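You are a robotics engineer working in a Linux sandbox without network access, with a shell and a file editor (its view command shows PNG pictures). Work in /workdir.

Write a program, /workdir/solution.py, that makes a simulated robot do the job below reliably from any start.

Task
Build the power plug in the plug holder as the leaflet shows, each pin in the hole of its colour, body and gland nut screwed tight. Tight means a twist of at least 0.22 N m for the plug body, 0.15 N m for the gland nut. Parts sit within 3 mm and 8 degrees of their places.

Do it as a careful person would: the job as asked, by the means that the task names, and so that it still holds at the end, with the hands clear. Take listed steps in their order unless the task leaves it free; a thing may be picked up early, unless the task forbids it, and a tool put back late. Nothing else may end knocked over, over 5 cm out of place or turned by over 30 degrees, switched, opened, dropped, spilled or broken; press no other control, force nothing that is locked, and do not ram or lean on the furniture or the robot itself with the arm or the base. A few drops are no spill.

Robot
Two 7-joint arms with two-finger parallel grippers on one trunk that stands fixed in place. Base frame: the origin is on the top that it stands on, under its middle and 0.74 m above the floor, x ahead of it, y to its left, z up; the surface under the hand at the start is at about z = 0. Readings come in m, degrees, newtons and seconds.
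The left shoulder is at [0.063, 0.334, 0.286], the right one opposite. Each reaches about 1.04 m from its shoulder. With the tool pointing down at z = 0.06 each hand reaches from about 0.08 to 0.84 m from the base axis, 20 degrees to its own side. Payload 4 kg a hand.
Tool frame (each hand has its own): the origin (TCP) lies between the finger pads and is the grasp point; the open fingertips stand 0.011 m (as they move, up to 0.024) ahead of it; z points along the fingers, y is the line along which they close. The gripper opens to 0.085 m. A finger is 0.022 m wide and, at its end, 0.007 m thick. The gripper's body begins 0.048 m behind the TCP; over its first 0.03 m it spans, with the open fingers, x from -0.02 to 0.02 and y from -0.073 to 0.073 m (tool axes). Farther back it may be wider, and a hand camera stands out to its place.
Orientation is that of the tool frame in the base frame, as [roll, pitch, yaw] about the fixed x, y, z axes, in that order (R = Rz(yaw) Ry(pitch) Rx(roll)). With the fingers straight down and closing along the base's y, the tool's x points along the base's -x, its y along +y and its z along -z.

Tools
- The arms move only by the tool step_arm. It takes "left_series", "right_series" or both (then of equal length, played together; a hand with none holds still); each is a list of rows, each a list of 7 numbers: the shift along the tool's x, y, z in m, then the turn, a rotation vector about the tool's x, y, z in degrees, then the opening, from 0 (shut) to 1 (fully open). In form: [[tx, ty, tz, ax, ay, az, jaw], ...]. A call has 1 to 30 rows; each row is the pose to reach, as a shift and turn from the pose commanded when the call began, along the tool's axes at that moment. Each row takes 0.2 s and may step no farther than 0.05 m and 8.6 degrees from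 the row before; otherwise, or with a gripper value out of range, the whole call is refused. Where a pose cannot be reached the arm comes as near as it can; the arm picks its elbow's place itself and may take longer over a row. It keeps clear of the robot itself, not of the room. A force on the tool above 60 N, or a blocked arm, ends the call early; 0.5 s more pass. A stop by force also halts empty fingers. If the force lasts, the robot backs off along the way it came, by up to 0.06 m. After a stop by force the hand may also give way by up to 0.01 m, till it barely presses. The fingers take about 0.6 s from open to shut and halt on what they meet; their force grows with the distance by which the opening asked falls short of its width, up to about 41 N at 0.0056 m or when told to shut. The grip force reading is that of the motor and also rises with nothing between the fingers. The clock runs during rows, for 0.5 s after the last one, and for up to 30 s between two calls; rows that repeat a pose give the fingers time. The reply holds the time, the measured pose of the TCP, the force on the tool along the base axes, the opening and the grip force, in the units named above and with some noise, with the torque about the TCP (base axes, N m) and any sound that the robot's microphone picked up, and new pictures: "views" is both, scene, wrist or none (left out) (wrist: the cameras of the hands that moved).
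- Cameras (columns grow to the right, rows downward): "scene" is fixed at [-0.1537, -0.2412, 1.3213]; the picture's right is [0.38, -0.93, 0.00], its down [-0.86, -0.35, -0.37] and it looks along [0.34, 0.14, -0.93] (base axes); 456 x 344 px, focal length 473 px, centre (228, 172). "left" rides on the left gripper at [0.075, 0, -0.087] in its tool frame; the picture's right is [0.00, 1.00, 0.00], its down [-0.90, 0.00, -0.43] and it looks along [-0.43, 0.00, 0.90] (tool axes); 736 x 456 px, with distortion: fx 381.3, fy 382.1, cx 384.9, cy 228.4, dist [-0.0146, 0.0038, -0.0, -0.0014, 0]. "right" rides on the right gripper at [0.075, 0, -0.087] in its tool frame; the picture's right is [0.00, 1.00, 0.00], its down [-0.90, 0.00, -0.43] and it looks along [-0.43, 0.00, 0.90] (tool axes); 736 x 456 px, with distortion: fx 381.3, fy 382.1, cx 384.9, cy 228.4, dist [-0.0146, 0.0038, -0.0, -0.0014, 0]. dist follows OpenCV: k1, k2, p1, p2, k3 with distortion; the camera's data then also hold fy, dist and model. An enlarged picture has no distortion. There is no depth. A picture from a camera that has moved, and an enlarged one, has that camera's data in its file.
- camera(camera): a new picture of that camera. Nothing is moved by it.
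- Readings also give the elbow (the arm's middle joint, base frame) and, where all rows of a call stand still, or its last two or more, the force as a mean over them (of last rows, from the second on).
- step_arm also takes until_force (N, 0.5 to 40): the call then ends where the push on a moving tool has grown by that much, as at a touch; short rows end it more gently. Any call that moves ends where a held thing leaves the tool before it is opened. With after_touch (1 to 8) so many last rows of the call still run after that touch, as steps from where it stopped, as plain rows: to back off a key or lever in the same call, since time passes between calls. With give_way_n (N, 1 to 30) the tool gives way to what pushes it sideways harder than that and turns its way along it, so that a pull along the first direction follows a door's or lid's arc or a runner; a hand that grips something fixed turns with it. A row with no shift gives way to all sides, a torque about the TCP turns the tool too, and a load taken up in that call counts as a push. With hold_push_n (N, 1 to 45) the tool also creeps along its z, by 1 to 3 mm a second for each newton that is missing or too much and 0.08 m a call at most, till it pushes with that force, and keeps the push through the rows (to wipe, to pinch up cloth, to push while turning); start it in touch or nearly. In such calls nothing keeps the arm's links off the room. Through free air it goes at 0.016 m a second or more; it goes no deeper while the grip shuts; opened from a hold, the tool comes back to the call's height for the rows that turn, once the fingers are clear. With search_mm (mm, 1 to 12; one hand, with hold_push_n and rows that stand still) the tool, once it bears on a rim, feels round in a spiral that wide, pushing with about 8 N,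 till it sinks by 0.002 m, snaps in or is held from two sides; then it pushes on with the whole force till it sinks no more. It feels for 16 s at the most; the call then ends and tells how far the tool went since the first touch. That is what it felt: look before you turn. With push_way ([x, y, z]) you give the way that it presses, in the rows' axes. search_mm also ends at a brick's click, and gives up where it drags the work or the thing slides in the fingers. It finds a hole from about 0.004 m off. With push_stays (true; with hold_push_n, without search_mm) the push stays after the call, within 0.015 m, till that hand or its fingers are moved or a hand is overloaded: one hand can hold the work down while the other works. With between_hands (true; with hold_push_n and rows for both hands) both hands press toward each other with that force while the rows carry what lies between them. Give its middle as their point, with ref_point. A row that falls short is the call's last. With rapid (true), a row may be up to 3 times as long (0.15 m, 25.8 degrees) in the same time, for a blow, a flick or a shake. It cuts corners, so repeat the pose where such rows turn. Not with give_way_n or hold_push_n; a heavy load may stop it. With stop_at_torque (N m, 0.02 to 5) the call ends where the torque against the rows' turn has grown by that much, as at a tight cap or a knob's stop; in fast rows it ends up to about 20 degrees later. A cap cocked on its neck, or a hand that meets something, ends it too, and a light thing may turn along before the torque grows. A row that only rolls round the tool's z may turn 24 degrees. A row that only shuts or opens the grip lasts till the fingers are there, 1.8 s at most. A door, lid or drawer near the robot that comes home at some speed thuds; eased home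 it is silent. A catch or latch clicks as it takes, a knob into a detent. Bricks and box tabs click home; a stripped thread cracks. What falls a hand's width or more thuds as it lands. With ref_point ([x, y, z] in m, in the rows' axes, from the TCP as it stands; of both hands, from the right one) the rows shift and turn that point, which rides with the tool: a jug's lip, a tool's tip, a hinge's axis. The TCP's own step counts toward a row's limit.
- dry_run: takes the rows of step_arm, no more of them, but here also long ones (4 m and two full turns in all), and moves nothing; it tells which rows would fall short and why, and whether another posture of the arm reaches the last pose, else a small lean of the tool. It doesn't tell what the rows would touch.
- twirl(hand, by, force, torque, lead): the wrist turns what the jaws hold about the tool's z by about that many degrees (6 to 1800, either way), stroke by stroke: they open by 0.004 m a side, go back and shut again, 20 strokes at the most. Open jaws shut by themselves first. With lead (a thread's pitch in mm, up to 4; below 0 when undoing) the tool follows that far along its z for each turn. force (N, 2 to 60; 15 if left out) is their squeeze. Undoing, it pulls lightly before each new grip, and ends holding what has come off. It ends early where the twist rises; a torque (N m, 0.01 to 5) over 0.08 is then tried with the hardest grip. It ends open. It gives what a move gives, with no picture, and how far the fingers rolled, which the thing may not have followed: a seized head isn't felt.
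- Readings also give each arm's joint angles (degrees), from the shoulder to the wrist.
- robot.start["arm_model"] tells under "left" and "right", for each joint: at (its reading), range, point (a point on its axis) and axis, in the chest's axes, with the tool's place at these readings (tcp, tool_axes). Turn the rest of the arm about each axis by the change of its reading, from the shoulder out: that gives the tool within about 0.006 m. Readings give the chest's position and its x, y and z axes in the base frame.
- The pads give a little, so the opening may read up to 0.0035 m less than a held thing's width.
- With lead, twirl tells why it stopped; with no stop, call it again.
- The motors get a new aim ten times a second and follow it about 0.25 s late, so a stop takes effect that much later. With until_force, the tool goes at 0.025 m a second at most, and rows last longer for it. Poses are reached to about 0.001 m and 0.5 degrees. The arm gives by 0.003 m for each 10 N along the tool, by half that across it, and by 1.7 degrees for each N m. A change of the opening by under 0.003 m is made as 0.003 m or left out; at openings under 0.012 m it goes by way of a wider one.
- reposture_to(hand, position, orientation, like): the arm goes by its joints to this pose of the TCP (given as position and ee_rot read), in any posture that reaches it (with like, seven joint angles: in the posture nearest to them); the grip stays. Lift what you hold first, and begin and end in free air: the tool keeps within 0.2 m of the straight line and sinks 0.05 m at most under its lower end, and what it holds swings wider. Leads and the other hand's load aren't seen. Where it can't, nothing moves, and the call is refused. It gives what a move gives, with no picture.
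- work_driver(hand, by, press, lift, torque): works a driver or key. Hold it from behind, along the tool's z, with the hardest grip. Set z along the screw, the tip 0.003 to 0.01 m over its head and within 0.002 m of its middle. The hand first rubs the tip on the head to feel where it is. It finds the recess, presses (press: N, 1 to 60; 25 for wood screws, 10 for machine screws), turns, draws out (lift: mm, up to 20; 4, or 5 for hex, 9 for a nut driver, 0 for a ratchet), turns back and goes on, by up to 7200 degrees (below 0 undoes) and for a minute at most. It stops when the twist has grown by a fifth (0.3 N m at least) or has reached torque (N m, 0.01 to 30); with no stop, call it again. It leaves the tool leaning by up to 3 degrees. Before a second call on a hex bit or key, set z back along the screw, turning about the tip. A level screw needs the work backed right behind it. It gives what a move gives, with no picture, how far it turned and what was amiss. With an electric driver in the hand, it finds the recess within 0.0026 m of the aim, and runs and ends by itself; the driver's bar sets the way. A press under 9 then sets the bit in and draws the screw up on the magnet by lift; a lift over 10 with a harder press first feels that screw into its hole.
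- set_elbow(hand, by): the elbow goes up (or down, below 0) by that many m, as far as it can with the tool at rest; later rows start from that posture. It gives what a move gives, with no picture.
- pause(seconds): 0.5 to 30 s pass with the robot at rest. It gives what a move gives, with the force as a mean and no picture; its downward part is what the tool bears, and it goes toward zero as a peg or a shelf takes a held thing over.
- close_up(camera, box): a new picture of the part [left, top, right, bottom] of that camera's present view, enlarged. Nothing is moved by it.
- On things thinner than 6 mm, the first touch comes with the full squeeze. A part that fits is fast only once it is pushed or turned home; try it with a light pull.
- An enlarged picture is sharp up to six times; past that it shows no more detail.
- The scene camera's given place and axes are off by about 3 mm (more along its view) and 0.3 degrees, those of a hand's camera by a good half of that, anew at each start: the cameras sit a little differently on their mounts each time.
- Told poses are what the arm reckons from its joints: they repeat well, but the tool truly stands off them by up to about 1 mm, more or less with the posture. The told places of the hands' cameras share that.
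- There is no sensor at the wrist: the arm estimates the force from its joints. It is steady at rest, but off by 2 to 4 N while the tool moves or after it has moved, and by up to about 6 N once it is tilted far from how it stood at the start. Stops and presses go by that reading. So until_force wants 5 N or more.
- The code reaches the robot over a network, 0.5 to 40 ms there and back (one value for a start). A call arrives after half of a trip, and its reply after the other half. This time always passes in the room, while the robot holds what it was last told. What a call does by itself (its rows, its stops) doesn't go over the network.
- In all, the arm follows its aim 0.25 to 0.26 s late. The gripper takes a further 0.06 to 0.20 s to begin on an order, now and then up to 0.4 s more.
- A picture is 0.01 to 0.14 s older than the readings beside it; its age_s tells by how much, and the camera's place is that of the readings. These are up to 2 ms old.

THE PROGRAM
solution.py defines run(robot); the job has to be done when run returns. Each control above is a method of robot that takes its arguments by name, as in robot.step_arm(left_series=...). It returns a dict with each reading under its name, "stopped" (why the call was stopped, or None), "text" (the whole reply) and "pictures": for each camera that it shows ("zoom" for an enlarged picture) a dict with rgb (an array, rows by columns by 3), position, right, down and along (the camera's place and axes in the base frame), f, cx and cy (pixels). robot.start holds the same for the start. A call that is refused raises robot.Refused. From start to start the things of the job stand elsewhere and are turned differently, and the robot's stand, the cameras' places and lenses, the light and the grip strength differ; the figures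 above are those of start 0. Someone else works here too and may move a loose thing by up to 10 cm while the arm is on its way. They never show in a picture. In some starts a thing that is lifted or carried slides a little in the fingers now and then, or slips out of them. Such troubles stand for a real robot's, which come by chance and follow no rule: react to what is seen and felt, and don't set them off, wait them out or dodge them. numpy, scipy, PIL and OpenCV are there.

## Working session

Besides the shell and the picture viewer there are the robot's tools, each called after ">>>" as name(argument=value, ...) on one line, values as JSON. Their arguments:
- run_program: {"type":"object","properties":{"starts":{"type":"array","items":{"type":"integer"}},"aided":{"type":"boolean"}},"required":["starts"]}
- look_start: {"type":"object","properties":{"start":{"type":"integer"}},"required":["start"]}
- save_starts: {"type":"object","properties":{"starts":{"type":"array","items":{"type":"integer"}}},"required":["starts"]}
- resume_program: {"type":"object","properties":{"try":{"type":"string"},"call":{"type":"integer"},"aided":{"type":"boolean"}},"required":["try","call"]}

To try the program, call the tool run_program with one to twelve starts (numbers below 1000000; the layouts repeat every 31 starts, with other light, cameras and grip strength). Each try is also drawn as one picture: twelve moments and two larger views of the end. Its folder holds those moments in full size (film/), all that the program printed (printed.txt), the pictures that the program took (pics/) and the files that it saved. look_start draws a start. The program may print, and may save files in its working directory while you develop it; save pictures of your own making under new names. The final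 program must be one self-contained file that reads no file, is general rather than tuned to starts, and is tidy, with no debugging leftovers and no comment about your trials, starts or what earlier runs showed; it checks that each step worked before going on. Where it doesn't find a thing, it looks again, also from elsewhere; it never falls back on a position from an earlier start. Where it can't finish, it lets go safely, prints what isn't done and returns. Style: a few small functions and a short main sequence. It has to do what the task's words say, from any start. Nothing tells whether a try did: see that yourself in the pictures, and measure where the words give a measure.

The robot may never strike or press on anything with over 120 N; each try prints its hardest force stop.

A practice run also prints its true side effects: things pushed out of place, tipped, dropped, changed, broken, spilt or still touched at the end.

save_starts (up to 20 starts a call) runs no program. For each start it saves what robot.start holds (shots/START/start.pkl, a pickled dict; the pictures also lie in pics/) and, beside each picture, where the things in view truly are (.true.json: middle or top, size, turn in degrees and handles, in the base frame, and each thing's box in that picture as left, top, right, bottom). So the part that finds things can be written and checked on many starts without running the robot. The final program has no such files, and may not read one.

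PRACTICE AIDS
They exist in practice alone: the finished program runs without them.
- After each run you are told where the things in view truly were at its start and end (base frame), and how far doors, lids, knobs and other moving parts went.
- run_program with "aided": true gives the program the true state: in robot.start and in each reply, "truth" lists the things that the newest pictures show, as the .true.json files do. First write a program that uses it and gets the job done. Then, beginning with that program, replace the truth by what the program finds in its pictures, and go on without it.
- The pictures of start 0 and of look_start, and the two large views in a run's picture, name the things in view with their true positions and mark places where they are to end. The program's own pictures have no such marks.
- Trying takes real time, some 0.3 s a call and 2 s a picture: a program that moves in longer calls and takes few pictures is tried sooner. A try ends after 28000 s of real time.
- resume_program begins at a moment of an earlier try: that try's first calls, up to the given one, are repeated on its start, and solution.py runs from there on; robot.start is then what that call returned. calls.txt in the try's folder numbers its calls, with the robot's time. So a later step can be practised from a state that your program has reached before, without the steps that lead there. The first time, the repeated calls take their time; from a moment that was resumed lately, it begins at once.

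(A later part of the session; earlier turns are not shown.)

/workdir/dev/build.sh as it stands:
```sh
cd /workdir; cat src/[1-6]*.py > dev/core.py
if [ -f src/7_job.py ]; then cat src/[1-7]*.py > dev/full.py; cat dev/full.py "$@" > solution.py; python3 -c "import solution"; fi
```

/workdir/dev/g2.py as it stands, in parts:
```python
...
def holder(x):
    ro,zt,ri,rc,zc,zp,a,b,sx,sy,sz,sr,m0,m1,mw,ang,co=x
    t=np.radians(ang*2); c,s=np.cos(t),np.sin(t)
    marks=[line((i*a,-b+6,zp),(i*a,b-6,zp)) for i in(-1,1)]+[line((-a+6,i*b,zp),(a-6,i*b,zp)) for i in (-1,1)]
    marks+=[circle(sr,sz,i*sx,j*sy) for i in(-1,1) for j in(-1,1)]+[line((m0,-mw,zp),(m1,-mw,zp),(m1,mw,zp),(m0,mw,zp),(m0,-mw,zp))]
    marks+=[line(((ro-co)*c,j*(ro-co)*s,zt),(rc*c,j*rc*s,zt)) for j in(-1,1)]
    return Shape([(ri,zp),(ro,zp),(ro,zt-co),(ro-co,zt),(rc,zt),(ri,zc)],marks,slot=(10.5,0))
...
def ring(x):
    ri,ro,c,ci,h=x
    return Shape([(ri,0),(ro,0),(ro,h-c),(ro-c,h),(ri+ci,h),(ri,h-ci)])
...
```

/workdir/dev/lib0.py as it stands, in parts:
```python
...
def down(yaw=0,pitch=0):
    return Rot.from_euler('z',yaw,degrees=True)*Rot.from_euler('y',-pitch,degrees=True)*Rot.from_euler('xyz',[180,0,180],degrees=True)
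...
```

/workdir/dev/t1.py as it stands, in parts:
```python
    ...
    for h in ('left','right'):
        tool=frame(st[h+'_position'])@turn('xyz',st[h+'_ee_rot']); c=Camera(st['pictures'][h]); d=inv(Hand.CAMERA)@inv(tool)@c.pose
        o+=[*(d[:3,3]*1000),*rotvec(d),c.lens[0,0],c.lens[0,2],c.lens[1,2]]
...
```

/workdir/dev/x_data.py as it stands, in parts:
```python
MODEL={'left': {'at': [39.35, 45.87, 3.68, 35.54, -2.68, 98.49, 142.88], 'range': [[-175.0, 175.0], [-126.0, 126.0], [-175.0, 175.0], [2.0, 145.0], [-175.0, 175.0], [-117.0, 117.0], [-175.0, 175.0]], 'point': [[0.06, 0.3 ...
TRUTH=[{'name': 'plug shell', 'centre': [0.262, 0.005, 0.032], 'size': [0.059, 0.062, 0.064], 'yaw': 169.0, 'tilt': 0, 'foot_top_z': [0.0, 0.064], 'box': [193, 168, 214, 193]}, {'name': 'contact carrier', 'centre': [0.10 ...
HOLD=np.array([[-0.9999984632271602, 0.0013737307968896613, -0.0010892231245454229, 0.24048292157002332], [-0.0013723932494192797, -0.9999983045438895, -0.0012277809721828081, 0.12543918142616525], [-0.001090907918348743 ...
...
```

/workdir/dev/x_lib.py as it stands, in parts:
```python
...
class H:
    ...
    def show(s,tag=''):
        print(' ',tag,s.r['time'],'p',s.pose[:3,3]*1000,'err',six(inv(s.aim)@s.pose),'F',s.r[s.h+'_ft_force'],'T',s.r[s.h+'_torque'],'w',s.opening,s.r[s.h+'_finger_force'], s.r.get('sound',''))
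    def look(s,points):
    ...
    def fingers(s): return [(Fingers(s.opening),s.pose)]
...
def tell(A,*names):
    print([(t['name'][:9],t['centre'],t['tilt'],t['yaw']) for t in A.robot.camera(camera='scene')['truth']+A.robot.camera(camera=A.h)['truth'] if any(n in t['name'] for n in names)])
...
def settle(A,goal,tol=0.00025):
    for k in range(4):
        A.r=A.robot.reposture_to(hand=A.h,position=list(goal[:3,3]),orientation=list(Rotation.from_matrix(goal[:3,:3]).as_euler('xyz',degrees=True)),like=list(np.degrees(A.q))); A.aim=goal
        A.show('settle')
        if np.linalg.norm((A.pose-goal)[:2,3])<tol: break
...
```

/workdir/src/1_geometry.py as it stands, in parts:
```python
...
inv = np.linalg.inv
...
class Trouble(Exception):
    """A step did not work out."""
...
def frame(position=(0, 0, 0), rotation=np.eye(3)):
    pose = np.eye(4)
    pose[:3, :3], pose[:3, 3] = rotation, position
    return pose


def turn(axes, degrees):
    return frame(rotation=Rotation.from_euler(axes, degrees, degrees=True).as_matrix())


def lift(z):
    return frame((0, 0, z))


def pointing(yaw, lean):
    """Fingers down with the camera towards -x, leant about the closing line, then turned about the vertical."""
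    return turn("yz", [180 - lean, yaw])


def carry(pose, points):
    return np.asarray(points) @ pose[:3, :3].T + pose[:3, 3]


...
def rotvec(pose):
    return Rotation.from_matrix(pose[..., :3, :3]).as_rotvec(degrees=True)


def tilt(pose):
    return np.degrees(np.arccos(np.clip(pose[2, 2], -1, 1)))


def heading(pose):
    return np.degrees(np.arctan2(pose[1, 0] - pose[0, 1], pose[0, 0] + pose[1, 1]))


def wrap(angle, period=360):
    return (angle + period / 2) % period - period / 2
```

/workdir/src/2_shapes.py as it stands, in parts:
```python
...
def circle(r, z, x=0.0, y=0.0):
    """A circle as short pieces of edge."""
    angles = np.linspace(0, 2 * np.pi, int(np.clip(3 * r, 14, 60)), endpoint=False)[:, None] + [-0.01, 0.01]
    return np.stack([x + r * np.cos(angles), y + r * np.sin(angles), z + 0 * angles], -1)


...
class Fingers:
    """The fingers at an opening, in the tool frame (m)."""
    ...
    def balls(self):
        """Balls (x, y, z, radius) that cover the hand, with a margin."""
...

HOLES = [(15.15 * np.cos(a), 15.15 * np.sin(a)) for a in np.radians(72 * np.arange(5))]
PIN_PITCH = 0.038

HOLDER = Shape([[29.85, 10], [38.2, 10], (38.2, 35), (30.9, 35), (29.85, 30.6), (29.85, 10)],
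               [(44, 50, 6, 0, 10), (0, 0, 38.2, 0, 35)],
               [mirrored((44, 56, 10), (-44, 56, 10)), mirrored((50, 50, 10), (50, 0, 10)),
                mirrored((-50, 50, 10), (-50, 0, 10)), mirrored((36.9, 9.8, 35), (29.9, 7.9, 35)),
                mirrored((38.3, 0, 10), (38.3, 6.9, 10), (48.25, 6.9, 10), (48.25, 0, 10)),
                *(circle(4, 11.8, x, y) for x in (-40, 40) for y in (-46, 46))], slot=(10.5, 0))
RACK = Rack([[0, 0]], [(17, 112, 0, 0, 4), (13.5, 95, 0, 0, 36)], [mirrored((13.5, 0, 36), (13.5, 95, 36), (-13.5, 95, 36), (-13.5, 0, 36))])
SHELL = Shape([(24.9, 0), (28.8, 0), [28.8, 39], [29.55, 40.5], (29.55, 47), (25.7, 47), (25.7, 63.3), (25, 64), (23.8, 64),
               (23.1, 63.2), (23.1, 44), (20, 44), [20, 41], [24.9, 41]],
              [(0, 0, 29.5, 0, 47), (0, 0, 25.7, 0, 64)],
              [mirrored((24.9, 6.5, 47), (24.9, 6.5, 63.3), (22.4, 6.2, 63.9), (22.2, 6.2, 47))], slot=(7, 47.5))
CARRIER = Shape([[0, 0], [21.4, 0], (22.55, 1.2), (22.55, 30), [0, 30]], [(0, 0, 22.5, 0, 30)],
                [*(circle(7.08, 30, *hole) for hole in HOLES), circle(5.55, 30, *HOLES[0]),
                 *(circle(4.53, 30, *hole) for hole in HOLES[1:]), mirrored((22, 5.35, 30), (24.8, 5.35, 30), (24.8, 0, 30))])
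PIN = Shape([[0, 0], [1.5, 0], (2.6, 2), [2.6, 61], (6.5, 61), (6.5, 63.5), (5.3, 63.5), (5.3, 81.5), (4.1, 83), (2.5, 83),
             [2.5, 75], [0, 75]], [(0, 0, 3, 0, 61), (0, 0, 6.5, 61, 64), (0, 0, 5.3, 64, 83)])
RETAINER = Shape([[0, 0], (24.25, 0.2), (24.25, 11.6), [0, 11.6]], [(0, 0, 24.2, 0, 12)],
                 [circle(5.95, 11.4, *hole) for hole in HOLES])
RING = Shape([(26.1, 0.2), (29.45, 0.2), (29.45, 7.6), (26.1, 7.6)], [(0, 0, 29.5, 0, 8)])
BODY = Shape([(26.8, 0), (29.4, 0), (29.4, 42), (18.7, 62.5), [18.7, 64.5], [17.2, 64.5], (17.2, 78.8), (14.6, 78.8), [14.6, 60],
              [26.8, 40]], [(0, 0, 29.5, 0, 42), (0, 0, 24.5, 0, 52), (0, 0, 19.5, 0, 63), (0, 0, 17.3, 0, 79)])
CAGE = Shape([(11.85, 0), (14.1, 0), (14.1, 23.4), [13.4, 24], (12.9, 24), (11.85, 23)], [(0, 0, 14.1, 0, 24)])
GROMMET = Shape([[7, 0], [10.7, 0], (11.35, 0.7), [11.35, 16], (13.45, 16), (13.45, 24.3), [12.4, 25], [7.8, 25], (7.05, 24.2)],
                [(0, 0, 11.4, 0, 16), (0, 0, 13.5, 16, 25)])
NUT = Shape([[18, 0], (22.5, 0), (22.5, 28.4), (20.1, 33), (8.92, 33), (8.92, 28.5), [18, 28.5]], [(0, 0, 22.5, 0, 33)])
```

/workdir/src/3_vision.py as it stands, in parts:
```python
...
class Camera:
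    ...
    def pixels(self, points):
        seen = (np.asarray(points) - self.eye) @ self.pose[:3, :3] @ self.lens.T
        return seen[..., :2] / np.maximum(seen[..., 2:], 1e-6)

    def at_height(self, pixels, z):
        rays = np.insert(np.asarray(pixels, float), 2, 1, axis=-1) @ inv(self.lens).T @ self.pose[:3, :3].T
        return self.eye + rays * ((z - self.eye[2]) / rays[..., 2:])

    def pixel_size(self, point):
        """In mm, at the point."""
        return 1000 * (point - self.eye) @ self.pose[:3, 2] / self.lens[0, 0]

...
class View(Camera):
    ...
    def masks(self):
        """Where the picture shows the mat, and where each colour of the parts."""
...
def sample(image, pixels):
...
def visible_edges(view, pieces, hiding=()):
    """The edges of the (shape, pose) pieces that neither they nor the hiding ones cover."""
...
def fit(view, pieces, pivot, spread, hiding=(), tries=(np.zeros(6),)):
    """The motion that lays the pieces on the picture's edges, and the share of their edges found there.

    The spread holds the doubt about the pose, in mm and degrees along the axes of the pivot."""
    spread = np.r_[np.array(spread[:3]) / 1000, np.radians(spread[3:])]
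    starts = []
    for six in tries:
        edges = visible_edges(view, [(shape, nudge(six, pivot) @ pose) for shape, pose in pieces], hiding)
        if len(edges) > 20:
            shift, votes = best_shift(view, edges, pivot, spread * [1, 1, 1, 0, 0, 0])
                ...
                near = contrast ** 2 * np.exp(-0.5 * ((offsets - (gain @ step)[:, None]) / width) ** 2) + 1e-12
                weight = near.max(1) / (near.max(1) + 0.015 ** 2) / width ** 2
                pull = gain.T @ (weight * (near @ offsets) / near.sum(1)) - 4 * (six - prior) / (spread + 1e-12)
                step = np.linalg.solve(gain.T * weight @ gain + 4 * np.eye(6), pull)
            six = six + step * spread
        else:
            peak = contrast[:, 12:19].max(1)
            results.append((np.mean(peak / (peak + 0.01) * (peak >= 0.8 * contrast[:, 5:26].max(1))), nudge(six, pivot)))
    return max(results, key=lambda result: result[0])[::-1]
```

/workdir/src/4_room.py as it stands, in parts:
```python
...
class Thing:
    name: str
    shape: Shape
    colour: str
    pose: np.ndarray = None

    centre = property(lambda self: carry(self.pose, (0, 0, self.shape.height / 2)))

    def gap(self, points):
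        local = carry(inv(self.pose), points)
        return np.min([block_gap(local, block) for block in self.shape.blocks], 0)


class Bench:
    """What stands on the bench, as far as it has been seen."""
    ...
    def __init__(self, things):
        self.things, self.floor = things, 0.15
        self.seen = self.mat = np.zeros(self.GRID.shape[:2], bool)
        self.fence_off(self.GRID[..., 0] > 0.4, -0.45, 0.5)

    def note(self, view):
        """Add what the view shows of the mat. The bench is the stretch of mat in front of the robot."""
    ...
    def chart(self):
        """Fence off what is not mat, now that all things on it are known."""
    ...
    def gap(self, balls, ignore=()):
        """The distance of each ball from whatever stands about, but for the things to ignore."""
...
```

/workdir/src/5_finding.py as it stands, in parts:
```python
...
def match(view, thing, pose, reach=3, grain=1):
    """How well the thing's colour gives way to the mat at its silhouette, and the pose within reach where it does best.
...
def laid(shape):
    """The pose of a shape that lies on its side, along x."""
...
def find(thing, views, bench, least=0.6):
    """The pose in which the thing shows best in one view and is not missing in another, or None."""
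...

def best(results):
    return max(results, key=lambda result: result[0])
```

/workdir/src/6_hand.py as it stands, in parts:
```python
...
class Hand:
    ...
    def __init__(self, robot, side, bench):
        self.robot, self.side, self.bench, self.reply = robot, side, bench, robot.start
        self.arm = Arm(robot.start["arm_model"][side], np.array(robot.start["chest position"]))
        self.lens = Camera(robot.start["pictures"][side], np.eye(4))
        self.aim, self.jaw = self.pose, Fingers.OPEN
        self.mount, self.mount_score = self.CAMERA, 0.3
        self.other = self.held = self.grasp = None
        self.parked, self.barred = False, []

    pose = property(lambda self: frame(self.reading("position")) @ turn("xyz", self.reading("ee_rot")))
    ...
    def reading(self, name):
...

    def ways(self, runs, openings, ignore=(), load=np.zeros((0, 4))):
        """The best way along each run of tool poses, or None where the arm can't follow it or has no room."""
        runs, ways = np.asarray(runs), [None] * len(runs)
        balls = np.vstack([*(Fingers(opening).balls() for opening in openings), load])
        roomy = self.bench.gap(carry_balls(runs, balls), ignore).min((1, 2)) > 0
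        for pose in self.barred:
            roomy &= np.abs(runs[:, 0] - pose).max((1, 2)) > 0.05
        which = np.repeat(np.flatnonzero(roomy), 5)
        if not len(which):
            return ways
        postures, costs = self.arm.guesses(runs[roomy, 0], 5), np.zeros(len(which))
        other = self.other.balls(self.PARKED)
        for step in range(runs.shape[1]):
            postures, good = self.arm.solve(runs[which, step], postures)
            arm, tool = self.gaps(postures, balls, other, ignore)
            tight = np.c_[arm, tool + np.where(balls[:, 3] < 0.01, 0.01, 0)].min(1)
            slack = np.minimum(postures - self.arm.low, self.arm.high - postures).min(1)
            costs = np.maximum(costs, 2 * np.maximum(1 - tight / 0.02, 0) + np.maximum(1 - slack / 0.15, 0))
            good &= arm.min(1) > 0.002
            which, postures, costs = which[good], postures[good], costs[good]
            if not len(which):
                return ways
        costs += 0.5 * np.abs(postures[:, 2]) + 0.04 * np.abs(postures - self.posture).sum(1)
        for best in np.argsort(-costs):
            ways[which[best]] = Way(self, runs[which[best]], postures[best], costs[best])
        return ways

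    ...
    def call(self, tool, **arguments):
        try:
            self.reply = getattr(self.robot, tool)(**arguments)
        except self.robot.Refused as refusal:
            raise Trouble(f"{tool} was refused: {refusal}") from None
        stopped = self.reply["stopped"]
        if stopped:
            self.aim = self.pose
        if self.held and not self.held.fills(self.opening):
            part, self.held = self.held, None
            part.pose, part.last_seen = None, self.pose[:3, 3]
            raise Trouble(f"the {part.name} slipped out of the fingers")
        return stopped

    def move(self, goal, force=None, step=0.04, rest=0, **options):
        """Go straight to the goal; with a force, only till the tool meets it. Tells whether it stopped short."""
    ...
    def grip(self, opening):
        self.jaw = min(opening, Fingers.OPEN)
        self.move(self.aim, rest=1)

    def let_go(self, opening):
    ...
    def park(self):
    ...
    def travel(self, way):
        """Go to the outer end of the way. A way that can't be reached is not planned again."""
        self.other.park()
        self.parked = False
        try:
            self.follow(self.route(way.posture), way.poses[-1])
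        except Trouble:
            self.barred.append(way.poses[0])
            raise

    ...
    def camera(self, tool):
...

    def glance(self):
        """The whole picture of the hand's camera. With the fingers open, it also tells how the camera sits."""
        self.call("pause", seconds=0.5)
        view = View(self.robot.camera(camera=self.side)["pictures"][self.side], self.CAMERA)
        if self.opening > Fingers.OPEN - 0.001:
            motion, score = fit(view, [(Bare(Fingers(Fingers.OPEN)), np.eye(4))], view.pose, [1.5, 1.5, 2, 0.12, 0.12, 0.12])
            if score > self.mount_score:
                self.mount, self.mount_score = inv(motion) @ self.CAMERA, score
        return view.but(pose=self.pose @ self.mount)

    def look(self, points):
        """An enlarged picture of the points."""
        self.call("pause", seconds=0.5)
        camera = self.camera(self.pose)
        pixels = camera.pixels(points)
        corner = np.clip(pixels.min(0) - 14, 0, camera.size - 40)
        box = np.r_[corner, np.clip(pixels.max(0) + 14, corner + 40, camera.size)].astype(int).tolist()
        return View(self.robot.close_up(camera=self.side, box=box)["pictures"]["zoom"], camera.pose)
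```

View /workdir/dev/a.png

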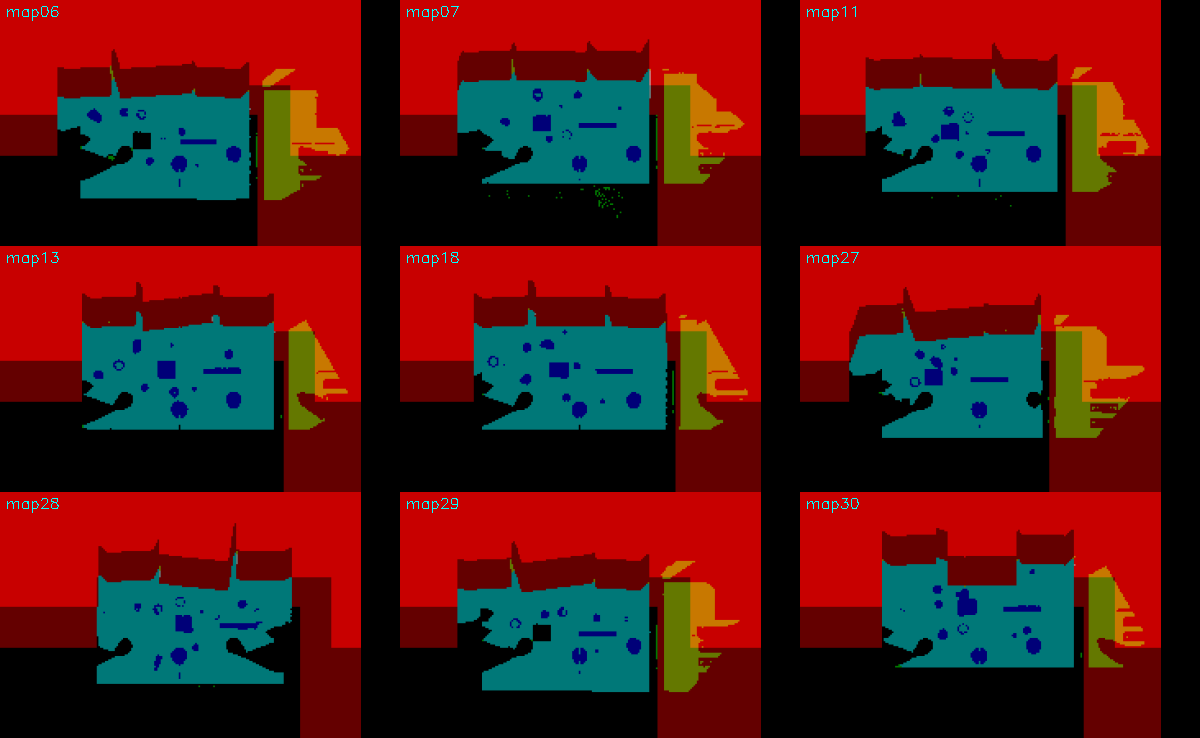

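```bash
cd /workdir; python3 --version; python3 - <<'E'
p='/workdir/src/4_room.py'; s=open(p).read()
s=s.replace('''    colour: str
    pose: np.ndarray = None

''','''    colour: str
    pose = None  # while it is not known

''')
s=s.replace("self.things, self.floor = things, 0.15","self.things, self.floor = things, 0.15  # nothing is known at first, so the arms stay high")
open(p,'w').write(s)

p='/workdir/src/3_vision.py'; s=open(p).read()
s+='''

def measure(view, shape, poses, spread, hiding=(), spins=1):
    """The best score, and its pose, of a shape that is fitted from each of the poses and in so many spins about its axis."""
    results, tries = [], [np.r_[0, 0, 0, 0, 0, 2 * np.pi * spin / spins] for spin in range(spins)]
    for pose in poses:
        score, motion = fit(view, [(shape, pose)], pose @ lift(shape.height / 2), spread, hiding, tries)
        results.append((score, motion @ pose))
    return best(results)


def best(results):
    return max(results, key=lambda result: result[0])


def colour_costs(view, patches):
    """How unlike each of the five patches of points is to each pin colour."""
    seen = np.median(sample(view.rgb, view.pixels(patches)), axis=1)
    known = np.array(list(PIN_COLOURS.values()), float)
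    return np.linalg.norm(seen[:, None] / seen.mean() - known / known.mean(), axis=2)
'''
s=s.replace('''"""The motion that lays the pieces on the picture's edges, and the share of their edges found there.''','''"""The share of the pieces' edges that the picture shows, and the motion that lays them there.''')
s=s.replace("    return max(results, key=lambda result: result[0])[::-1]","    return best(results)")
open(p,'w').write(s)
p='/workdir/src/5_finding.py'; s=open(p).read()
s=s[:s.index('\n\ndef best(')]
open(p,'w').write(s)
p='/workdir/src/2_shapes.py'; s=open(p).read()
s=s.replace('''PIN_PITCH = 0.038
''','''PIN_COLOURS = {"green": (25, 140, 55), "brown": (125, 70, 30), "black": (30, 32, 32), "grey": (140, 145, 148), "blue": (20, 85, 190)}
SOCKETS = [frame((0, 0.038 * place, 0.006)) for place in range(-2, 3)]
''').replace('''HOLES = [(15.15 * np.cos(a), 15.15 * np.sin(a)) for a in np.radians(72 * np.arange(5))]''','''HOLES = [(15.15 * np.cos(a), 15.15 * np.sin(a)) for a in np.radians(72 * np.arange(5))]  # in the order of the colours''')
s=s.rstrip()+'\n'
open(p,'w').write(s)

p='/workdir/src/6_hand.py'; s=open(p).read()
s=s.replace("motion, score = fit(view, [(Bare","score, motion = fit(view, [(Bare")
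s=s.replace('''        self.parked, self.barred = False, []
''','''        self.parked, self.still, self.barred = False, False, []
''')
s=s.replace('''        stopped = self.reply["stopped"]
        if stopped:''','''        stopped, self.still = self.reply["stopped"], tool == "pause"
        if stopped:''')
s=s.replace('''            part, self.held = self.held, None
            part.pose, part.last_seen = None, self.pose[:3, 3]
            raise''','''            part, self.held = self.held, None
            part.lose(self.pose[:3, 3])
            raise''')
s=s.replace('''    def glance(self):''','''    def settle(self):
        if not self.still:
            self.call("pause", seconds=0.5)

    def glance(self):''')
s=s.replace('''camera sits."""
        self.call("pause", seconds=0.5)''','''camera sits."""
        self.settle()''').replace('''of the points."""
        self.call("pause", seconds=0.5)''','''of the points."""
        self.settle()''')
s=s.replace('''        self.jaw = min(opening, Fingers.OPEN)
        self.move(self.aim, rest=1)
''','''        if self.jaw != min(opening, Fingers.OPEN):
            self.jaw = min(opening, Fingers.OPEN)
            self.move(self.aim, rest=1)
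''')
s=s.replace('''    def ways(self, runs, openings, ignore=(), load=np.zeros((0, 4))):''','''    def ways(self, runs, openings, ignore=()):''')
s=s.replace('''        balls = np.vstack([*(Fingers(opening).balls() for opening in openings), load])''','''        balls = np.vstack([Fingers(opening).balls() for opening in openings])''')
s=s.replace('''        self.other.park()
        self.parked = False
''','''        self.other.park()
        self.parked = False
        if not self.held:
            self.grip(Fingers.OPEN)
''')
s=s.replace('''    def look(self, points):
        """An enlarged picture of the points."""''','''    def look(self, shape, pose, margin=0.008):
        """An enlarged picture of a shape."""''')
s=s.replace('''        pixels = camera.pixels(points)
        corner = np.clip(pixels.min(0) - 14, 0, camera.size - 40)
        box = np.r_[corner, np.clip(pixels.max(0) + 14, corner + 40, camera.size)].astype(int).tolist()
''','''        pixels, margin = camera.pixels(carry(pose, shape.hull)), 1000 * margin / camera.pixel_size(pose[:3, 3])
        corner = np.clip(pixels.min(0) - margin, 0, camera.size - 40)
        box = np.r_[corner, np.clip(pixels.max(0) + margin, corner + 40, camera.size)].astype(int).tolist()
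''')
open(p,'w').write(s)
E
cat > src/7_job.py <<'E'


# ---------------------------------------------------------------- the plug

@dataclass(eq=False)
class Part(Thing):
    """A part of the plug. Heights are above its own bottom."""
    width: float  # between the fingers
    hold: float  # how far down the fingers take it
    base: Thing  # what it goes onto
    seat: np.ndarray  # its pose on the base
    clear: float  # how far down there is room for the fingers once it is seated
    slack: float  # so far above its seat it has surely entered
    spins: int = 0  # in how many turns it fits; 0 for any
    thread: tuple = None  # lead (mm), travel and twist
    last_seen, fell, misses = None, False, 0

    lying = property(lambda self: 45 < tilt(self.pose) < 135)
    on_mat = property(lambda self: carry(self.pose, self.shape.hull)[:, 2].min() < 0.004)
    loose = property(lambda self: self.width + 0.016)
    place = property(lambda self: self.base.pose @ self.seat)

    def fills(self, opening):
        return 0.6 * self.width < opening < self.width + 0.005

    def lose(self, point):
        self.pose, self.last_seen, self.fell = None, point, True

    def grasps(self, lean):
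        """Tool poses with that lean that take the part as it lies."""
        if self.lying:
            spot = carry(self.pose, (0, 0, self.hold + 0.005))
            spot[2] = max(spot[2] - 0.008, 0.002)
            yaws = np.degrees(np.arctan2(self.pose[1, 2], self.pose[0, 2])) + np.array([0, 180])
        else:
            spot = carry(self.pose, (0, 0, self.hold if tilt(self.pose) < 90 else min(0.016, self.shape.height - 0.003)))
            yaws = [heading(self.pose) + yaw for yaw in range(0, 360, 15) if self.shape is not CARRIER or abs(wrap(yaw, 180)) <= 45]
        corner = frame((-0.007 * np.sign(lean), 0.0268 * (self.shape is RING), -Fingers(self.width).tip))
        return [frame(spot) @ lift(0.004 * abs(np.sin(np.radians(lean)))) @ pointing(yaw, lean) @ corner for yaw in yaws]

    def lowest(self, grasp):
        """The height of the fingertips' lowest corner on the part."""
        return carry(grasp, [(x, 0, Fingers(self.width).tip) for x in (-0.01, 0.01)])[:, 2].min()


def plug(holder):
    """The parts in the leaflet's order."""
    shell = Part("shell", SHELL, "red", 0.0587, 0.032, holder, lift(0.010), 0.024, 0.003, spins=1)
    carrier = Part("carrier", CARRIER, "light", 0.0449, 0.021, shell, lift(0.044), 0.018, 0.009, spins=1)
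    pins = [Part(f"{colour} pin", PIN, "any", 0.0108, 0.067, carrier, frame(np.r_[hole, -32.5] / 1000), 0.085, 0.038)
            for colour, hole in zip(PIN_COLOURS, HOLES)]
    body = Part("body", BODY, "light", 0.0583, 0.023, shell, lift(0.061), 0, 0.003, thread=(3, 0.006, 0.45))
    return [shell, carrier, *pins,
            Part("retainer", RETAINER, "yellow", 0.0484, 0.0025, carrier, lift(0.032), -0.01, 0.005, spins=5),
            Part("ring", RING, "yellow", 0.005, 0.003, shell, lift(0.047), 0.05, 0.055),
            body,
            Part("cage", CAGE, "light", 0.0275, 0.018, body, lift(0.064), 0.013, 0.009),
            Part("grommet", GROMMET, "black", 0.0268, 0.017, body, lift(0.072), 0.014, 0.009),
            Part("nut", NUT, "red", 0.0449, 0.012, body, lift(0.0745), 0, 0.003, thread=(2.5, 0.0065, 0.35))]


def lean_of(tool):
    return np.degrees(np.arctan2(-tool[2, 0], -tool[2, 2]))


def awkwardness(lean):
    return 0.03 * abs(lean) + 0.01 * max(lean, 0)


def cheapest(ways):
    return min(filter(None, ways), key=lambda way: way.cost, default=None)


def hooked(bearing):
    """The pose of a ring, on its seat, that hangs on the shell's neck with its high side at the bearing."""
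    return turn("z", bearing) @ frame((-0.0013, 0, 0.012)) @ turn("y", -14) @ lift(-0.004)


# ---------------------------------------------------------------- the job

class Job:
    VIEWPOINTS = [(0.28, -0.26, 180), (0.08, -0.14, 0), (0.28, 0.26, 180), (0.08, 0.14, 0), (0.16, 0.42, -60),
                  (0.3, 0, 180), (0.3, 0.42, -120), (0.16, -0.42, 60), (0.2, 0.1, 90), (0.2, -0.1, -90)]
    LEANS = (0, -15, 15, -30, 30, -45, 45, -60, 60)

    def __init__(self, robot):
        self.holder, self.rack = Thing("holder", HOLDER, "light"), Thing("rack", RACK, "light")
        self.parts, self.stack = plug(self.holder), [self.holder]
        self.bench = Bench([self.holder, self.rack, *self.parts])
        left, right = self.hands = [Hand(robot, side, self.bench) for side in ("left", "right")]
        left.other, right.other = right, left

    pieces = property(lambda self: [(thing.shape, thing.pose) for thing in self.stack])
    top = property(lambda self: max(thing.pose[2, 3] + thing.shape.height for thing in self.stack))

    def reach(self, runs, openings, ignore=(), extra=0):
        """The best way of either hand along any of the runs, each of which may cost extra."""
        ways = []
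        for hand in self.hands:
            for way, cost in zip(hand.ways(runs, openings, ignore), np.broadcast_to(extra, len(runs))):
                if way:
                    way.cost += cost + 0.2 * hand.parked
                    ways.append(way)
        if not ways:
            raise Trouble("neither hand has room there")
        return cheapest(ways)

    # ------------------------------------------------------------ finding

    def aim_camera(self, point, yaw, distance=0.5, lean=-25.47):
        """Bring a hand's camera to look at the point; straight down, with the usual lean."""
        turns, back = np.arange(-180, 180, 20), frame(-carry(Hand.CAMERA, (0, 0, distance)))
        runs = [[frame(point) @ pointing(yaw + angle, lean) @ back] for angle in turns]
        way = self.reach(runs, [Fingers.OPEN], extra=0.015 * np.abs(turns))
        way.hand.travel(way)
        return way.hand

    def search(self, things, viewpoints, first=1):
        """Look down from one viewpoint after another, the first few at least, till all things are found."""
        views = []
        for count, (x, y, yaw) in enumerate(viewpoints, 1):
            try:
                views.append(self.aim_camera((x, y, 0), yaw).glance())
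                self.bench.note(views[-1])
            except Trouble as trouble:
                print(f"No look at [{x:.2f}, {y:.2f}]: {trouble}.")
            for thing in things * (count >= first):
                if thing.pose is None:
                    thing.pose = find(thing, views, self.bench, least=0.6 if count < len(viewpoints) else 0.45)
            if all(thing.pose is not None for thing in things):
                self.bench.chart()
                return views
        raise Trouble("the " + " and the ".join(thing.name for thing in things if thing.pose is None) + " can't be found")

    def survey(self):
        """Find all things, the holder's mark, and which pin stands where in the rack."""
        for hand in self.hands:
            x, y, z = hand.aim[:3, 3]
            hand.move(frame((x - 0.1, np.clip(y, -0.36, 0.36), z + 0.1), hand.aim[:3, :3]))
        loose = sorted((part for part in self.parts if part.shape is not PIN), key=lambda part: -part.shape.height)
        views = self.search([self.holder, self.rack, *loose], self.VIEWPOINTS, first=5)
        for part in loose:
            part.last_seen = part.centre
        sides, mark = [self.holder.pose, self.holder.pose @ turn("z", 180)], circle(3, 10, x=43.3)[:, 0] / 1000
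        self.holder.pose = max(sides, key=lambda pose: sum(sample(view.masks["yellow"], view.pixels(carry(pose, mark))).sum() for view in views))
        self.read_rack()

    def read_rack(self):
        for yaw in (180, 0, 90):
            hand = self.aim_camera(self.rack.centre + [0, 0, 0.04], heading(self.rack.pose) + yaw, 0.28, lean=0)
            view = hand.look(RACK, self.rack.pose @ lift(0.03), margin=0.03)
            pieces = [(RACK, self.rack.pose), *((PIN, self.rack.pose @ socket) for socket in SOCKETS)]
            score, motion = fit(view, pieces, self.rack.pose, [4, 4, 1, 0.2, 0.2, 3], hand.fingers)
            if score > 0.3:
                self.rack.pose = motion @ self.rack.pose
                poses = [self.rack.pose @ socket for socket in SOCKETS]
                fronts = [0.0053 * (view.eye - pose[:3, 3]) / np.linalg.norm((view.eye - pose[:3, 3])[:2]) * [1, 1, 0] for pose in poses]
                sleeves = [carry(pose, np.linspace((0, 0, 0.069), (0, 0, 0.079), 9)) + front for pose, front in zip(poses, fronts)]
                pins = [part for part in self.parts if part.shape is PIN]
                for socket, colour in zip(*linear_sum_assignment(colour_costs(view, np.array(sleeves)))):
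                    pins[colour].pose = poses[socket]
                return
        raise Trouble("the pins don't show in the rack")

    def sight(self, hand, part, afresh):
        """Measure a loose part closely; afresh, also which way round it is. Tells whether it is there."""
        view, shape = hand.look(part.shape, part.pose, margin=0.012), part.shape
        poses, hiding = [part.pose], hand.fingers + [(RACK, self.rack.pose)] + self.pieces * (not part.on_mat)
        if afresh and part.fell and shape.height > shape.radius:
            poses.append(part.pose @ lift(shape.height) @ turn("x", 180))
        spread = [1, 5, 5, 8, 4, 0.01] if part.lying else [5, 5, 1, 0.3, 0.3, 8 if part.spins else 0.01]
        if part.lying and abs(part.pose[2, 1]) > 0.7:
            spread = [5, 1, 5, 4, 8, 0.01]
        score, pose = measure(view, shape, poses, spread, hiding, spins=30 if afresh and part.spins and not part.lying else 1)
        if score < 0.25 or part.on_mat and match(view, part, pose)[0] < 0.3:
            return False
        if shape is CARRIER and tilt(pose) < 45:
            costs = colour_costs(view, carry(pose, np.array([circle(6.3, 30, *hole)[:, 0] for hole in HOLES]) / 1000))
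            pose = pose @ turn("z", 72 * np.argmin([np.trace(np.roll(costs, -step, 0)) for step in range(5)]))
        part.pose = pose
        return True

    def sight_stack(self, hand, hiding=()):
        """Measure the holder with all that is in it."""
        view = hand.look(HOLDER, self.holder.pose @ np.diag([0.8, 0.8, self.top / HOLDER.height, 1]), margin=0.004)
        score, motion = fit(view, self.pieces, self.holder.pose, [3, 3, 1, 0.2, 0.2, 2], [*hand.fingers, *hiding])
        if score < 0.25:
            hand.barred.append(hand.way.poses[0])
            raise Trouble("the plug doesn't show in the holder")
        for thing in self.stack:
            thing.pose = motion @ thing.pose
        return view, motion

    # ------------------------------------------------------------ planning

    def placings(self, hand, part, grasps):
        """For each grasp, the best way to seat the part: from beside the plug, where the camera sees both, over it and down."""
        spins = [turn("z", angle) for angle in range(0, 360, 360 // part.spins if part.spins else 15)]
        top, runs = np.r_[self.holder.pose[:2, 3], self.top], []
        for grasp, spin in itertools.product(grasps, spins):
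            seated = part.place @ spin @ grasp
            above = lift(self.rise(part, grasp)) @ seated
            aside = top - hand.camera(above).at_height(hand.lens.size * [0.52, 0.27], self.top)
            runs.append([lift(max(0, part.clear - part.lowest(grasp))) @ seated, above, frame(aside / 2) @ above, frame(aside) @ above])
        ways = hand.ways(runs, [part.width, Fingers.OPEN], [*self.stack, part])
        return [cheapest(ways[start:start + len(spins)]) for start in range(0, len(ways), len(spins))]

    def rise(self, part, grasp):
        """How far above its seat the part is clear of the plug, and the fingers are clear of the seated part."""
        return 0.012 + max(self.top - part.place[2, 3], part.shape.height - part.lowest(grasp))

    def seatable(self, part, grasp):
        return abs(lean_of(grasp)) < 65 and part.clear - part.lowest(grasp) < part.slack - 0.001

    def settings(self, hand, part, grasp):
        """The best way to set the part down where both hands have room for it: upright if the grasp allows it."""
        spots = self.bench.GRID[::4, ::4][self.bench.mat[::4, ::4]]
        room = self.bench.gap(np.insert(spots + [0, 0, 0.06], 3, 0, axis=1), [part]) > 0.0599
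        for thing in self.bench.things:
            if thing.pose is not None:
                room &= thing.gap(spots) > 0.075
        spots = spots[room]
        far = sum(np.abs(np.linalg.norm(spots - each.arm.base, axis=1) - 0.42) for each in (hand, *self.hands))
        square = turn("z", 90 - np.degrees(np.arctan2(grasp[1, 1], grasp[0, 1])))
        poses = [np.eye(4)] * (part.shape is not PIN) + [laid(part.shape), laid(part.shape) @ turn("z", 180)]
        for pose in poses:
            tool = pose @ square @ grasp
            runs = [[lift(height) @ frame(spot) @ turn("z", yaw) @ tool for height in (0.002, 0.04, 0.1)]
                    for spot in spots[np.argsort(far)[:5]] for yaw in range(0, 360, 30)]
            way = abs(lean_of(tool)) < 65 and cheapest(hand.ways(runs, [part.width, part.loose], [part]))
            if way:
                way.cost += 2 * (tilt(pose) > 45)
                return way
        return None

    def pickings(self, hand, part, lean):
        """The ways to take the part with that lean, the best first."""
        top, runs = carry(part.pose, part.shape.hull)[:, 2].max(), []
        for tool in part.grasps(lean):
            near = lift(top + 0.02 - carry(tool, (0, 0, Fingers(part.width).tip))[2]) @ tool
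            runs.append([tool, lift(0.015) @ tool, near, near @ lift(-0.07)])
        ignore = [part] if part.on_mat else [part, *self.stack]
        return sorted(filter(None, hand.ways(runs, [part.width, part.loose], ignore)), key=lambda way: way.cost)

    def plan(self, part):
        """The best way to take the part so that it can be seated, or else so that it can be set down in a better place."""
        plans, ways = [], []
        for lean, hand in itertools.product(self.LEANS, self.hands):
            if plans and min(cost for cost, _ in plans) < awkwardness(lean) + 1.2 and not part.lying:
                break
            picks = self.pickings(hand, part, lean)[:None if part.spins else 2]
            ways += [(way.cost + awkwardness(lean), way) for way in picks[:2]]
            picks = [way for way in picks if self.seatable(part, inv(part.pose) @ way.poses[0]) and not (part.spins and part.lying)]
            for pick, placing in zip(picks, self.placings(hand, part, [inv(part.pose) @ way.poses[0] for way in picks]) if picks else ()):
                if placing:
                    cost = pick.cost + placing.cost + 0.2 * hand.parked + awkwardness(lean) / 2 + awkwardness(lean_of(placing.poses[0]))
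                    plans.append((cost, pick))
        for cost, pick in sorted(ways, key=lambda way: way[0])[:10] if not plans else ():
            setting = self.settings(pick.hand, part, inv(part.pose) @ pick.poses[0])
            if setting:
                plans.append((cost + setting.cost, pick))
        if not plans:
            raise Trouble(f"there is no room to take the {part.name}")
        return min(plans, key=lambda plan: plan[0])[1]

    # ------------------------------------------------------------ handling

    def pick(self, part):
        """Look at the part from far and from near. If it lies as planned, take it."""
        way, planned = self.plan(part), part.pose
        hand, (_, _, near, far) = way.hand, way.poses
        hand.travel(way)
        for pose in (far, near):
            if pose is near:
                hand.move(near)
            there = self.sight(hand, part, afresh=pose is far)
            if there and part.spins > 1:
                part.pose = part.pose @ turn("z", -72 * round(heading(inv(planned) @ part.pose) / 72))
            change = inv(planned) @ part.pose
            if not there or np.linalg.norm(change[:3, 3]) > 0.006 or np.linalg.norm(rotvec(change)) > 8:
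                if pose is near:
                    hand.move(far)
                if not there:
                    part.lose(part.centre)
                return
        tool, near, far = (part.pose @ inv(planned) @ pose for pose in (way.poses[0], near, far))
        hand.jaw = part.loose
        hand.move(near, rest=2)
        hand.move(tool, force=10, step=0.005)
        if np.linalg.norm((hand.pose - tool)[:3, 3]) < 0.003:
            hand.grip(0)
            if part.fills(hand.opening):
                hand.held, hand.grasp, part.upset = part, inv(part.pose) @ hand.pose, part.lying
            else:
                hand.grip(part.loose)
        hand.move(near, step=0.02)
        hand.move(far)
        if not hand.held:
            raise Trouble(f"the fingers missed the {part.name}")

    def sight_held(self, hand, part):
        """Measure how the part sits in the fingers."""
        pose = hand.pose @ inv(hand.grasp)
        view, hiding = hand.look(part.shape, pose), hand.fingers + self.pieces
        pivot = frame(carry(hand.pose, (0, 0, Fingers(part.width).tip - 0.008)), hand.pose[:3, :3])
        for spread in ([1.5, 0.5, 1.5, 0.3, 2, 2 if part.spins else 0.3], [4, 1, 4, 1, 10, 4 if part.spins else 1]):
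            score, motion = fit(view, [(part.shape, pose)], pivot, spread, hiding)
            if score > 0.3:
                hand.grasp = inv(motion @ pose) @ hand.pose
                return motion @ pose
        raise Trouble(f"the {part.name} doesn't show in the fingers")

    def insert(self, hand, part, way):
        """Measure the held part and its place, lower it in, and let go if it has entered."""
        hand.travel(way)
        held = self.sight_held(hand, part)
        view, _ = self.sight_stack(hand, [(part.shape, held)])
        hiding = [piece for piece in self.pieces if piece[1] is not part.base.pose] + hand.fingers + [(part.shape, held)]
        score, pose = measure(view, part.base.shape, [part.base.pose], [0.5, 0.5, 0.2, 0.05, 0.05, 2], hiding)
        place = (pose if score > 0.3 else part.base.pose) @ part.seat
        spin = heading(inv(place) @ held)
        seated = place @ turn("z", spin - wrap(spin, 360 / part.spins) if part.spins else spin) @ hand.grasp
        above = lift(self.rise(part, hand.grasp)) @ seated
        hand.move(above, step=0.02)
        hand.move(lift(max(-0.003, part.clear - part.lowest(hand.grasp))) @ seated, force=10, step=0.003)
        if (hand.pose - seated)[2, 3] < part.slack:
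            hand.let_go(part.loose)
            part.pose = place
            hand.jaw = Fingers.OPEN
        hand.move(above, step=0.02)
        hand.move(way.poses[-1])
        if hand.held:
            raise Trouble(f"the {part.name} didn't go in")

    def set_down(self, hand, part):
        way = self.settings(hand, part, hand.grasp)
        if not way:
            raise Trouble(f"there is no room to set the {part.name} down")
        hand.travel(way)
        hand.move(way.poses[1])
        hand.move(lift(-0.005) @ way.poses[0], force=8, step=0.003)
        part.pose = way.poses[0] @ inv(hand.grasp) @ lift(0)
        part.pose[2, 3] -= 0.002
        hand.let_go(part.loose)
        hand.move(way.poses[2], step=0.02)

    def check(self, hand, part, place):
        """Measure a part that is on the plug. Tells whether it sits in its place."""
        self.sight_stack(hand, [(part.shape, place)])
        place = part.base.pose @ part.seat
        view = hand.look(part.shape, place @ lift(0.005), margin=0.012)
        if part.shape is RING:
            poses, spread = [place @ hooked(bearing) for bearing in range(0, 360, 45)], [0.7, 0.7, 2, 4, 4, 0.01]
        else:
            poses, spread = [place @ lift(height) for height in (0.008, 0.018)], [1, 1, 3, 1, 1, 3 if part.spins else 0.01]
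        seated, raised = (measure(view, part.shape, some, spread, hand.fingers + self.pieces) for some in ([place], poses))
        score, part.pose = best([(seated[0] + 0.03, seated[1]), raised])
        if score < 0.2:
            part.lose(place[:3, 3])
            raise Trouble(f"the {part.name} doesn't show on the plug")
        change = inv(place) @ part.pose
        return abs(change[2, 3]) < 0.0025 and tilt(change) < 4

    def over_stack(self, runs, openings, part):
        """Bring a hand over the plug along the best of the runs. Gives the hand, and the run as measured from there."""
        way = self.reach(runs, openings, [*self.stack, part])
        way.hand.travel(way)
        motion = self.sight_stack(way.hand, [(part.shape, part.pose)])[1]
        return way.hand, motion @ way.poses

    def unhook(self, ring):
        """Push the low side of a ring that hangs on the shell's neck inwards, so that it drops onto the shoulder."""
        low = np.degrees(np.arctan2(ring.pose[1, 2], ring.pose[0, 2]))
        tip = Fingers(Fingers.OPEN).tip
        runs = [[frame(ring.place[:3, 3]) @ turn("z", low) @ frame((inwards, 0, height + tip)) @ pointing(yaw, 0)
                 for inwards, height in ((-0.0142, 0.0005), (0, 0.0005), (0, 0.08))] for yaw in (-90, 90)]
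        hand, (pushed, straddling, above) = self.over_stack(runs, [Fingers.OPEN], ring)
        if not hand.move(straddling, force=10, step=0.005):
            hand.move(pushed, step=0.003)
            hand.move(straddling)
        hand.move(above)
        return hand

    def screw(self, part):
        """Turn the part home, a third of a turn at a time so that the hand's camera stays clear."""
        lead, travel, twist = part.thread
        grip = frame(part.pose[:3, 3]) @ lift(part.hold + Fingers(part.width).tip)
        runs = [[*(grip @ pointing(yaw - angle, 0) for angle in (135, 90, 45, -15, 0)), lift(part.shape.height + 0.01) @ grip @ pointing(yaw, 0)]
                for yaw in range(0, 360, 15)]
        hand, (*_, start, above) = self.over_stack(runs, [part.width, part.loose], part)
        hand.jaw = part.loose
        hand.move(start, force=10, step=0.005)
        for _ in range(16):
            stopped = hand.call("twirl", hand=hand.side, by=120, force=20, torque=twist, lead=lead)
            hand.aim, tight = hand.pose, "rose to the torque" in (stopped or "")
            hand.move(frame((*start[:2, 3], hand.pose[2, 3]), start[:3, :3]))
            if tight:
                break
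        hand.jaw = Fingers.OPEN
        hand.move(above)
        return hand, tight

    def build_in(self, part):
        """Take whichever step the part needs next, till it is in its place."""
        for _ in range(16):
            try:
                hand = next((hand for hand in self.hands if hand.held), None)
                if hand:
                    way = part.misses < 3 and self.seatable(part, hand.grasp) and not (part.spins and part.upset)
                    way = way and self.placings(hand, part, [hand.grasp])[0]
                    if not way:
                        part.misses = 0
                        self.set_down(hand, part)
                        continue
                    part.misses += 1
                    self.insert(hand, part, way)
                    seated = self.check(hand, part, part.place)
                    for _ in range(4):
                        if not seated and part.shape is RING:
                            seated = self.check(self.unhook(part), part, part.place)
                    if not seated:
                        raise Trouble(f"the {part.name} doesn't sit in its place")
                    if part.thread:
                        hand, tight = self.screw(part)
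                        part.seat = part.seat @ lift(-part.thread[1])
                        if not (self.check(hand, part, part.place) and tight):
                            print(f"The {part.name} is not tight.")
                    self.stack.append(part)
                    return
                elif part.pose is None:
                    self.search([part], [(*part.last_seen[:2], 180), *self.VIEWPOINTS])
                else:
                    self.pick(part)
            except Trouble as trouble:
                print(f"Trying again: {trouble}.")
        raise Trouble(f"the {part.name} could not be built in")

    def withdraw(self):
        for hand in self.hands:
            try:
                if hand.held:
                    self.set_down(hand, hand.held)
                hand.park()
            except Trouble as trouble:
                print(f"The {hand.side} hand stays where it is: {trouble}.")


def run(robot):
    job = Job(robot)
    try:
        job.survey()
        for part in job.parts:
            job.build_in(part)
    except Trouble as trouble:
        print(f"Not done: {', '.join(part.name for part in job.parts if part not in job.stack)}, because {trouble}.")
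    job.withdraw()
E
python3 - <<'E'
p='/workdir/src/6_hand.py'; s=open(p).read()
s=s.replace("self.other = self.held = self.grasp = None","self.other = self.way = self.held = self.grasp = None").replace("        self.parked = False\n        if not self.held","        self.parked, self.way = False, way\n        if not self.held")
open(p,'w').write(s)
E
cat > dev/hook.py <<'E'


# ======== development hooks
import time as _time, traceback as _tb, pickle as _pk
np.set_printoptions(suppress=True, linewidth=220, precision=2)
_LOG = open("log.txt", "w"); _S = dict(t=0, n=0, calls=0, tag="", truth={}, depth=0)
def _log(*a): _LOG.write(f"{_S['t']:6.1f} #{_S['calls']:<3} " + " ".join(str(x) for x in a) + "\n"); _LOG.flush()
def _six(p): return np.r_[p[:3, 3] * 1000, rotvec(p)].round(1)
_print = print
def print(*a): _log("PRINT", *a); _print(*a)
class _Spy:
    def __init__(s, r): s.r = r; s.start = r.start; s.Refused = r.Refused
    def __getattr__(s, name):
        def f(**k):
            o = getattr(s.r, name)(**k); _S["calls"] += 1; _S["t"] = o.get("time", _S["t"])
            tr = o.get("truth") or []
            for t in (tr["things"] if isinstance(tr, dict) else tr): _S["truth"][t["name"]] = t
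            h = k.get("hand") or ("left" if "left_series" in k else "right")
            if o.get("stopped") or name == "twirl": _log("  ", name, "STOP", (o["stopped"] or "")[:130], np.array(o[h + "_ft_force"]), "z", o[h + "_position"][2], [l for l in o["text"].split("\n") if "rolled" in l or "strokes" in l])
            for l in o.get("text", "").split("\n"):
                if l.startswith("sound"): _log("  ", l)
            return o
        return f
def _true(name):
    key = name.replace(" pin", " contact pin")
    t = [t for n, t in _S["truth"].items() if n.endswith(key)]
    return f"true {np.array(t[0]['centre']) * 1000} yaw {wrap(t[0]['yaw'] - 90):.0f} tilt {t[0]['tilt']}" if t else ""
_fit = fit
def fit(view, pieces, pivot, spread, hiding=(), tries=(np.zeros(6),)):
    score, motion = _fit(view, pieces, pivot, spread, hiding, tries)
    _S.setdefault("fits", []).append((score, view, [(s, motion @ p) for s, p in pieces], hiding, _six(inv(pivot) @ motion @ pivot)))
    return score, motion
def _draw(name):
    fits = _S.pop("fits", []); out = []
    for view in {id(f[1]): f[1] for f in fits}.values():
        mine = [f for f in fits if f[1] is view]; f = max(mine, key=lambda f: f[0])
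        im = view.rgb[:, :, ::-1].copy()
        for u in view.pixels(visible_edges(view, f[2], f[3]).mean(1)): cv2.circle(im, tuple(np.int32(u * 8)), 6, (255, 255, 0), -1, cv2.LINE_AA, 3)
        _S["n"] += 1; cv2.imwrite(f"o{_S['n']:03d}_{name.replace(' ', '_')}.jpg", im[::-1, ::-1], [1, 85])
        out.append(f"o{_S['n']} {[round(float(m[0]), 2) for m in mine]} {f[4]}")
    return " | ".join(out)
def _wrap(cls, name, tell):
    old = getattr(cls, name)
    def new(self, *a, **k):
        t0 = _time.process_time()
        try: r = old(self, *a, **k)
        except Trouble as e:
            _log(name, "TROUBLE", e, _draw(name)); raise
        _log(name, *tell(self, r, *a), f"[{_time.process_time() - t0:.1f}s]"); return r
    setattr(cls, name, new)
def _way(w): return f"{w.hand.side} lean {lean_of(w.poses[0]):.0f} yaw {np.degrees(np.arctan2(w.poses[0][1,1], w.poses[0][0,1])) - 90:.0f} cost {w.cost:.2f} at {w.poses[0][:3,3]*1000}"
_wrap(Job, "search", lambda j, r, things, *a: [len(r), *(f"{t.name} {(t.centre*1000).round()} tilt {tilt(t.pose):.0f};" for t in things), _draw("glance")[:0], [(h.mount[:3,3]*1000-[75,0,-87.3]).round(1).tolist() for h in j.hands]])
_wrap(Job, "read_rack", lambda j, r: [_draw("rack"), [(p.name[:5], round(p.pose[1, 3] * 1000)) for p in j.parts if p.shape is PIN]])
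_wrap(Job, "plan", lambda j, w, p: [p.name, _way(w)])
_wrap(Job, "sight", lambda j, r, h, p, *a: [p.name, r, _draw("sight_" + p.name), (p.centre * 1000).round(1), f"yaw {heading(p.pose):.1f} tilt {tilt(p.pose):.0f}", _true(p.name)])
_wrap(Job, "sight_held", lambda j, r, h, p: [p.name, _draw("held_" + p.name), _way(h.way), h.opening])
_wrap(Job, "sight_stack", lambda j, r, *a: [_draw("stack")])
_wrap(Job, "check", lambda j, r, h, p, *a: [p.name, r, _draw("check_" + p.name), _six(inv(p.place) @ p.pose), _true(p.name)])
for _n in ("insert", "set_down", "unhook", "screw"): _wrap(Job, _n, lambda j, r, *a, _n=_n: [_draw(_n)])
_let_go = Hand.let_go
def _lg(h, o): _log("   let_go", h.held.name, "part at", _six(inv(h.held.place) @ h.pose @ inv(h.grasp)), np.array(h.reading("ft_force"))); _let_go(h, o)
Hand.let_go = _lg
_run = run
def run(robot):
    try: _run(_Spy(robot))
    except Exception: _log(_tb.format_exc()); raise
    _log("END", _time.process_time())
E
sh dev/build.sh dev/hook.py; rm -f log.txt
```

```text
Python 3.13.15
```

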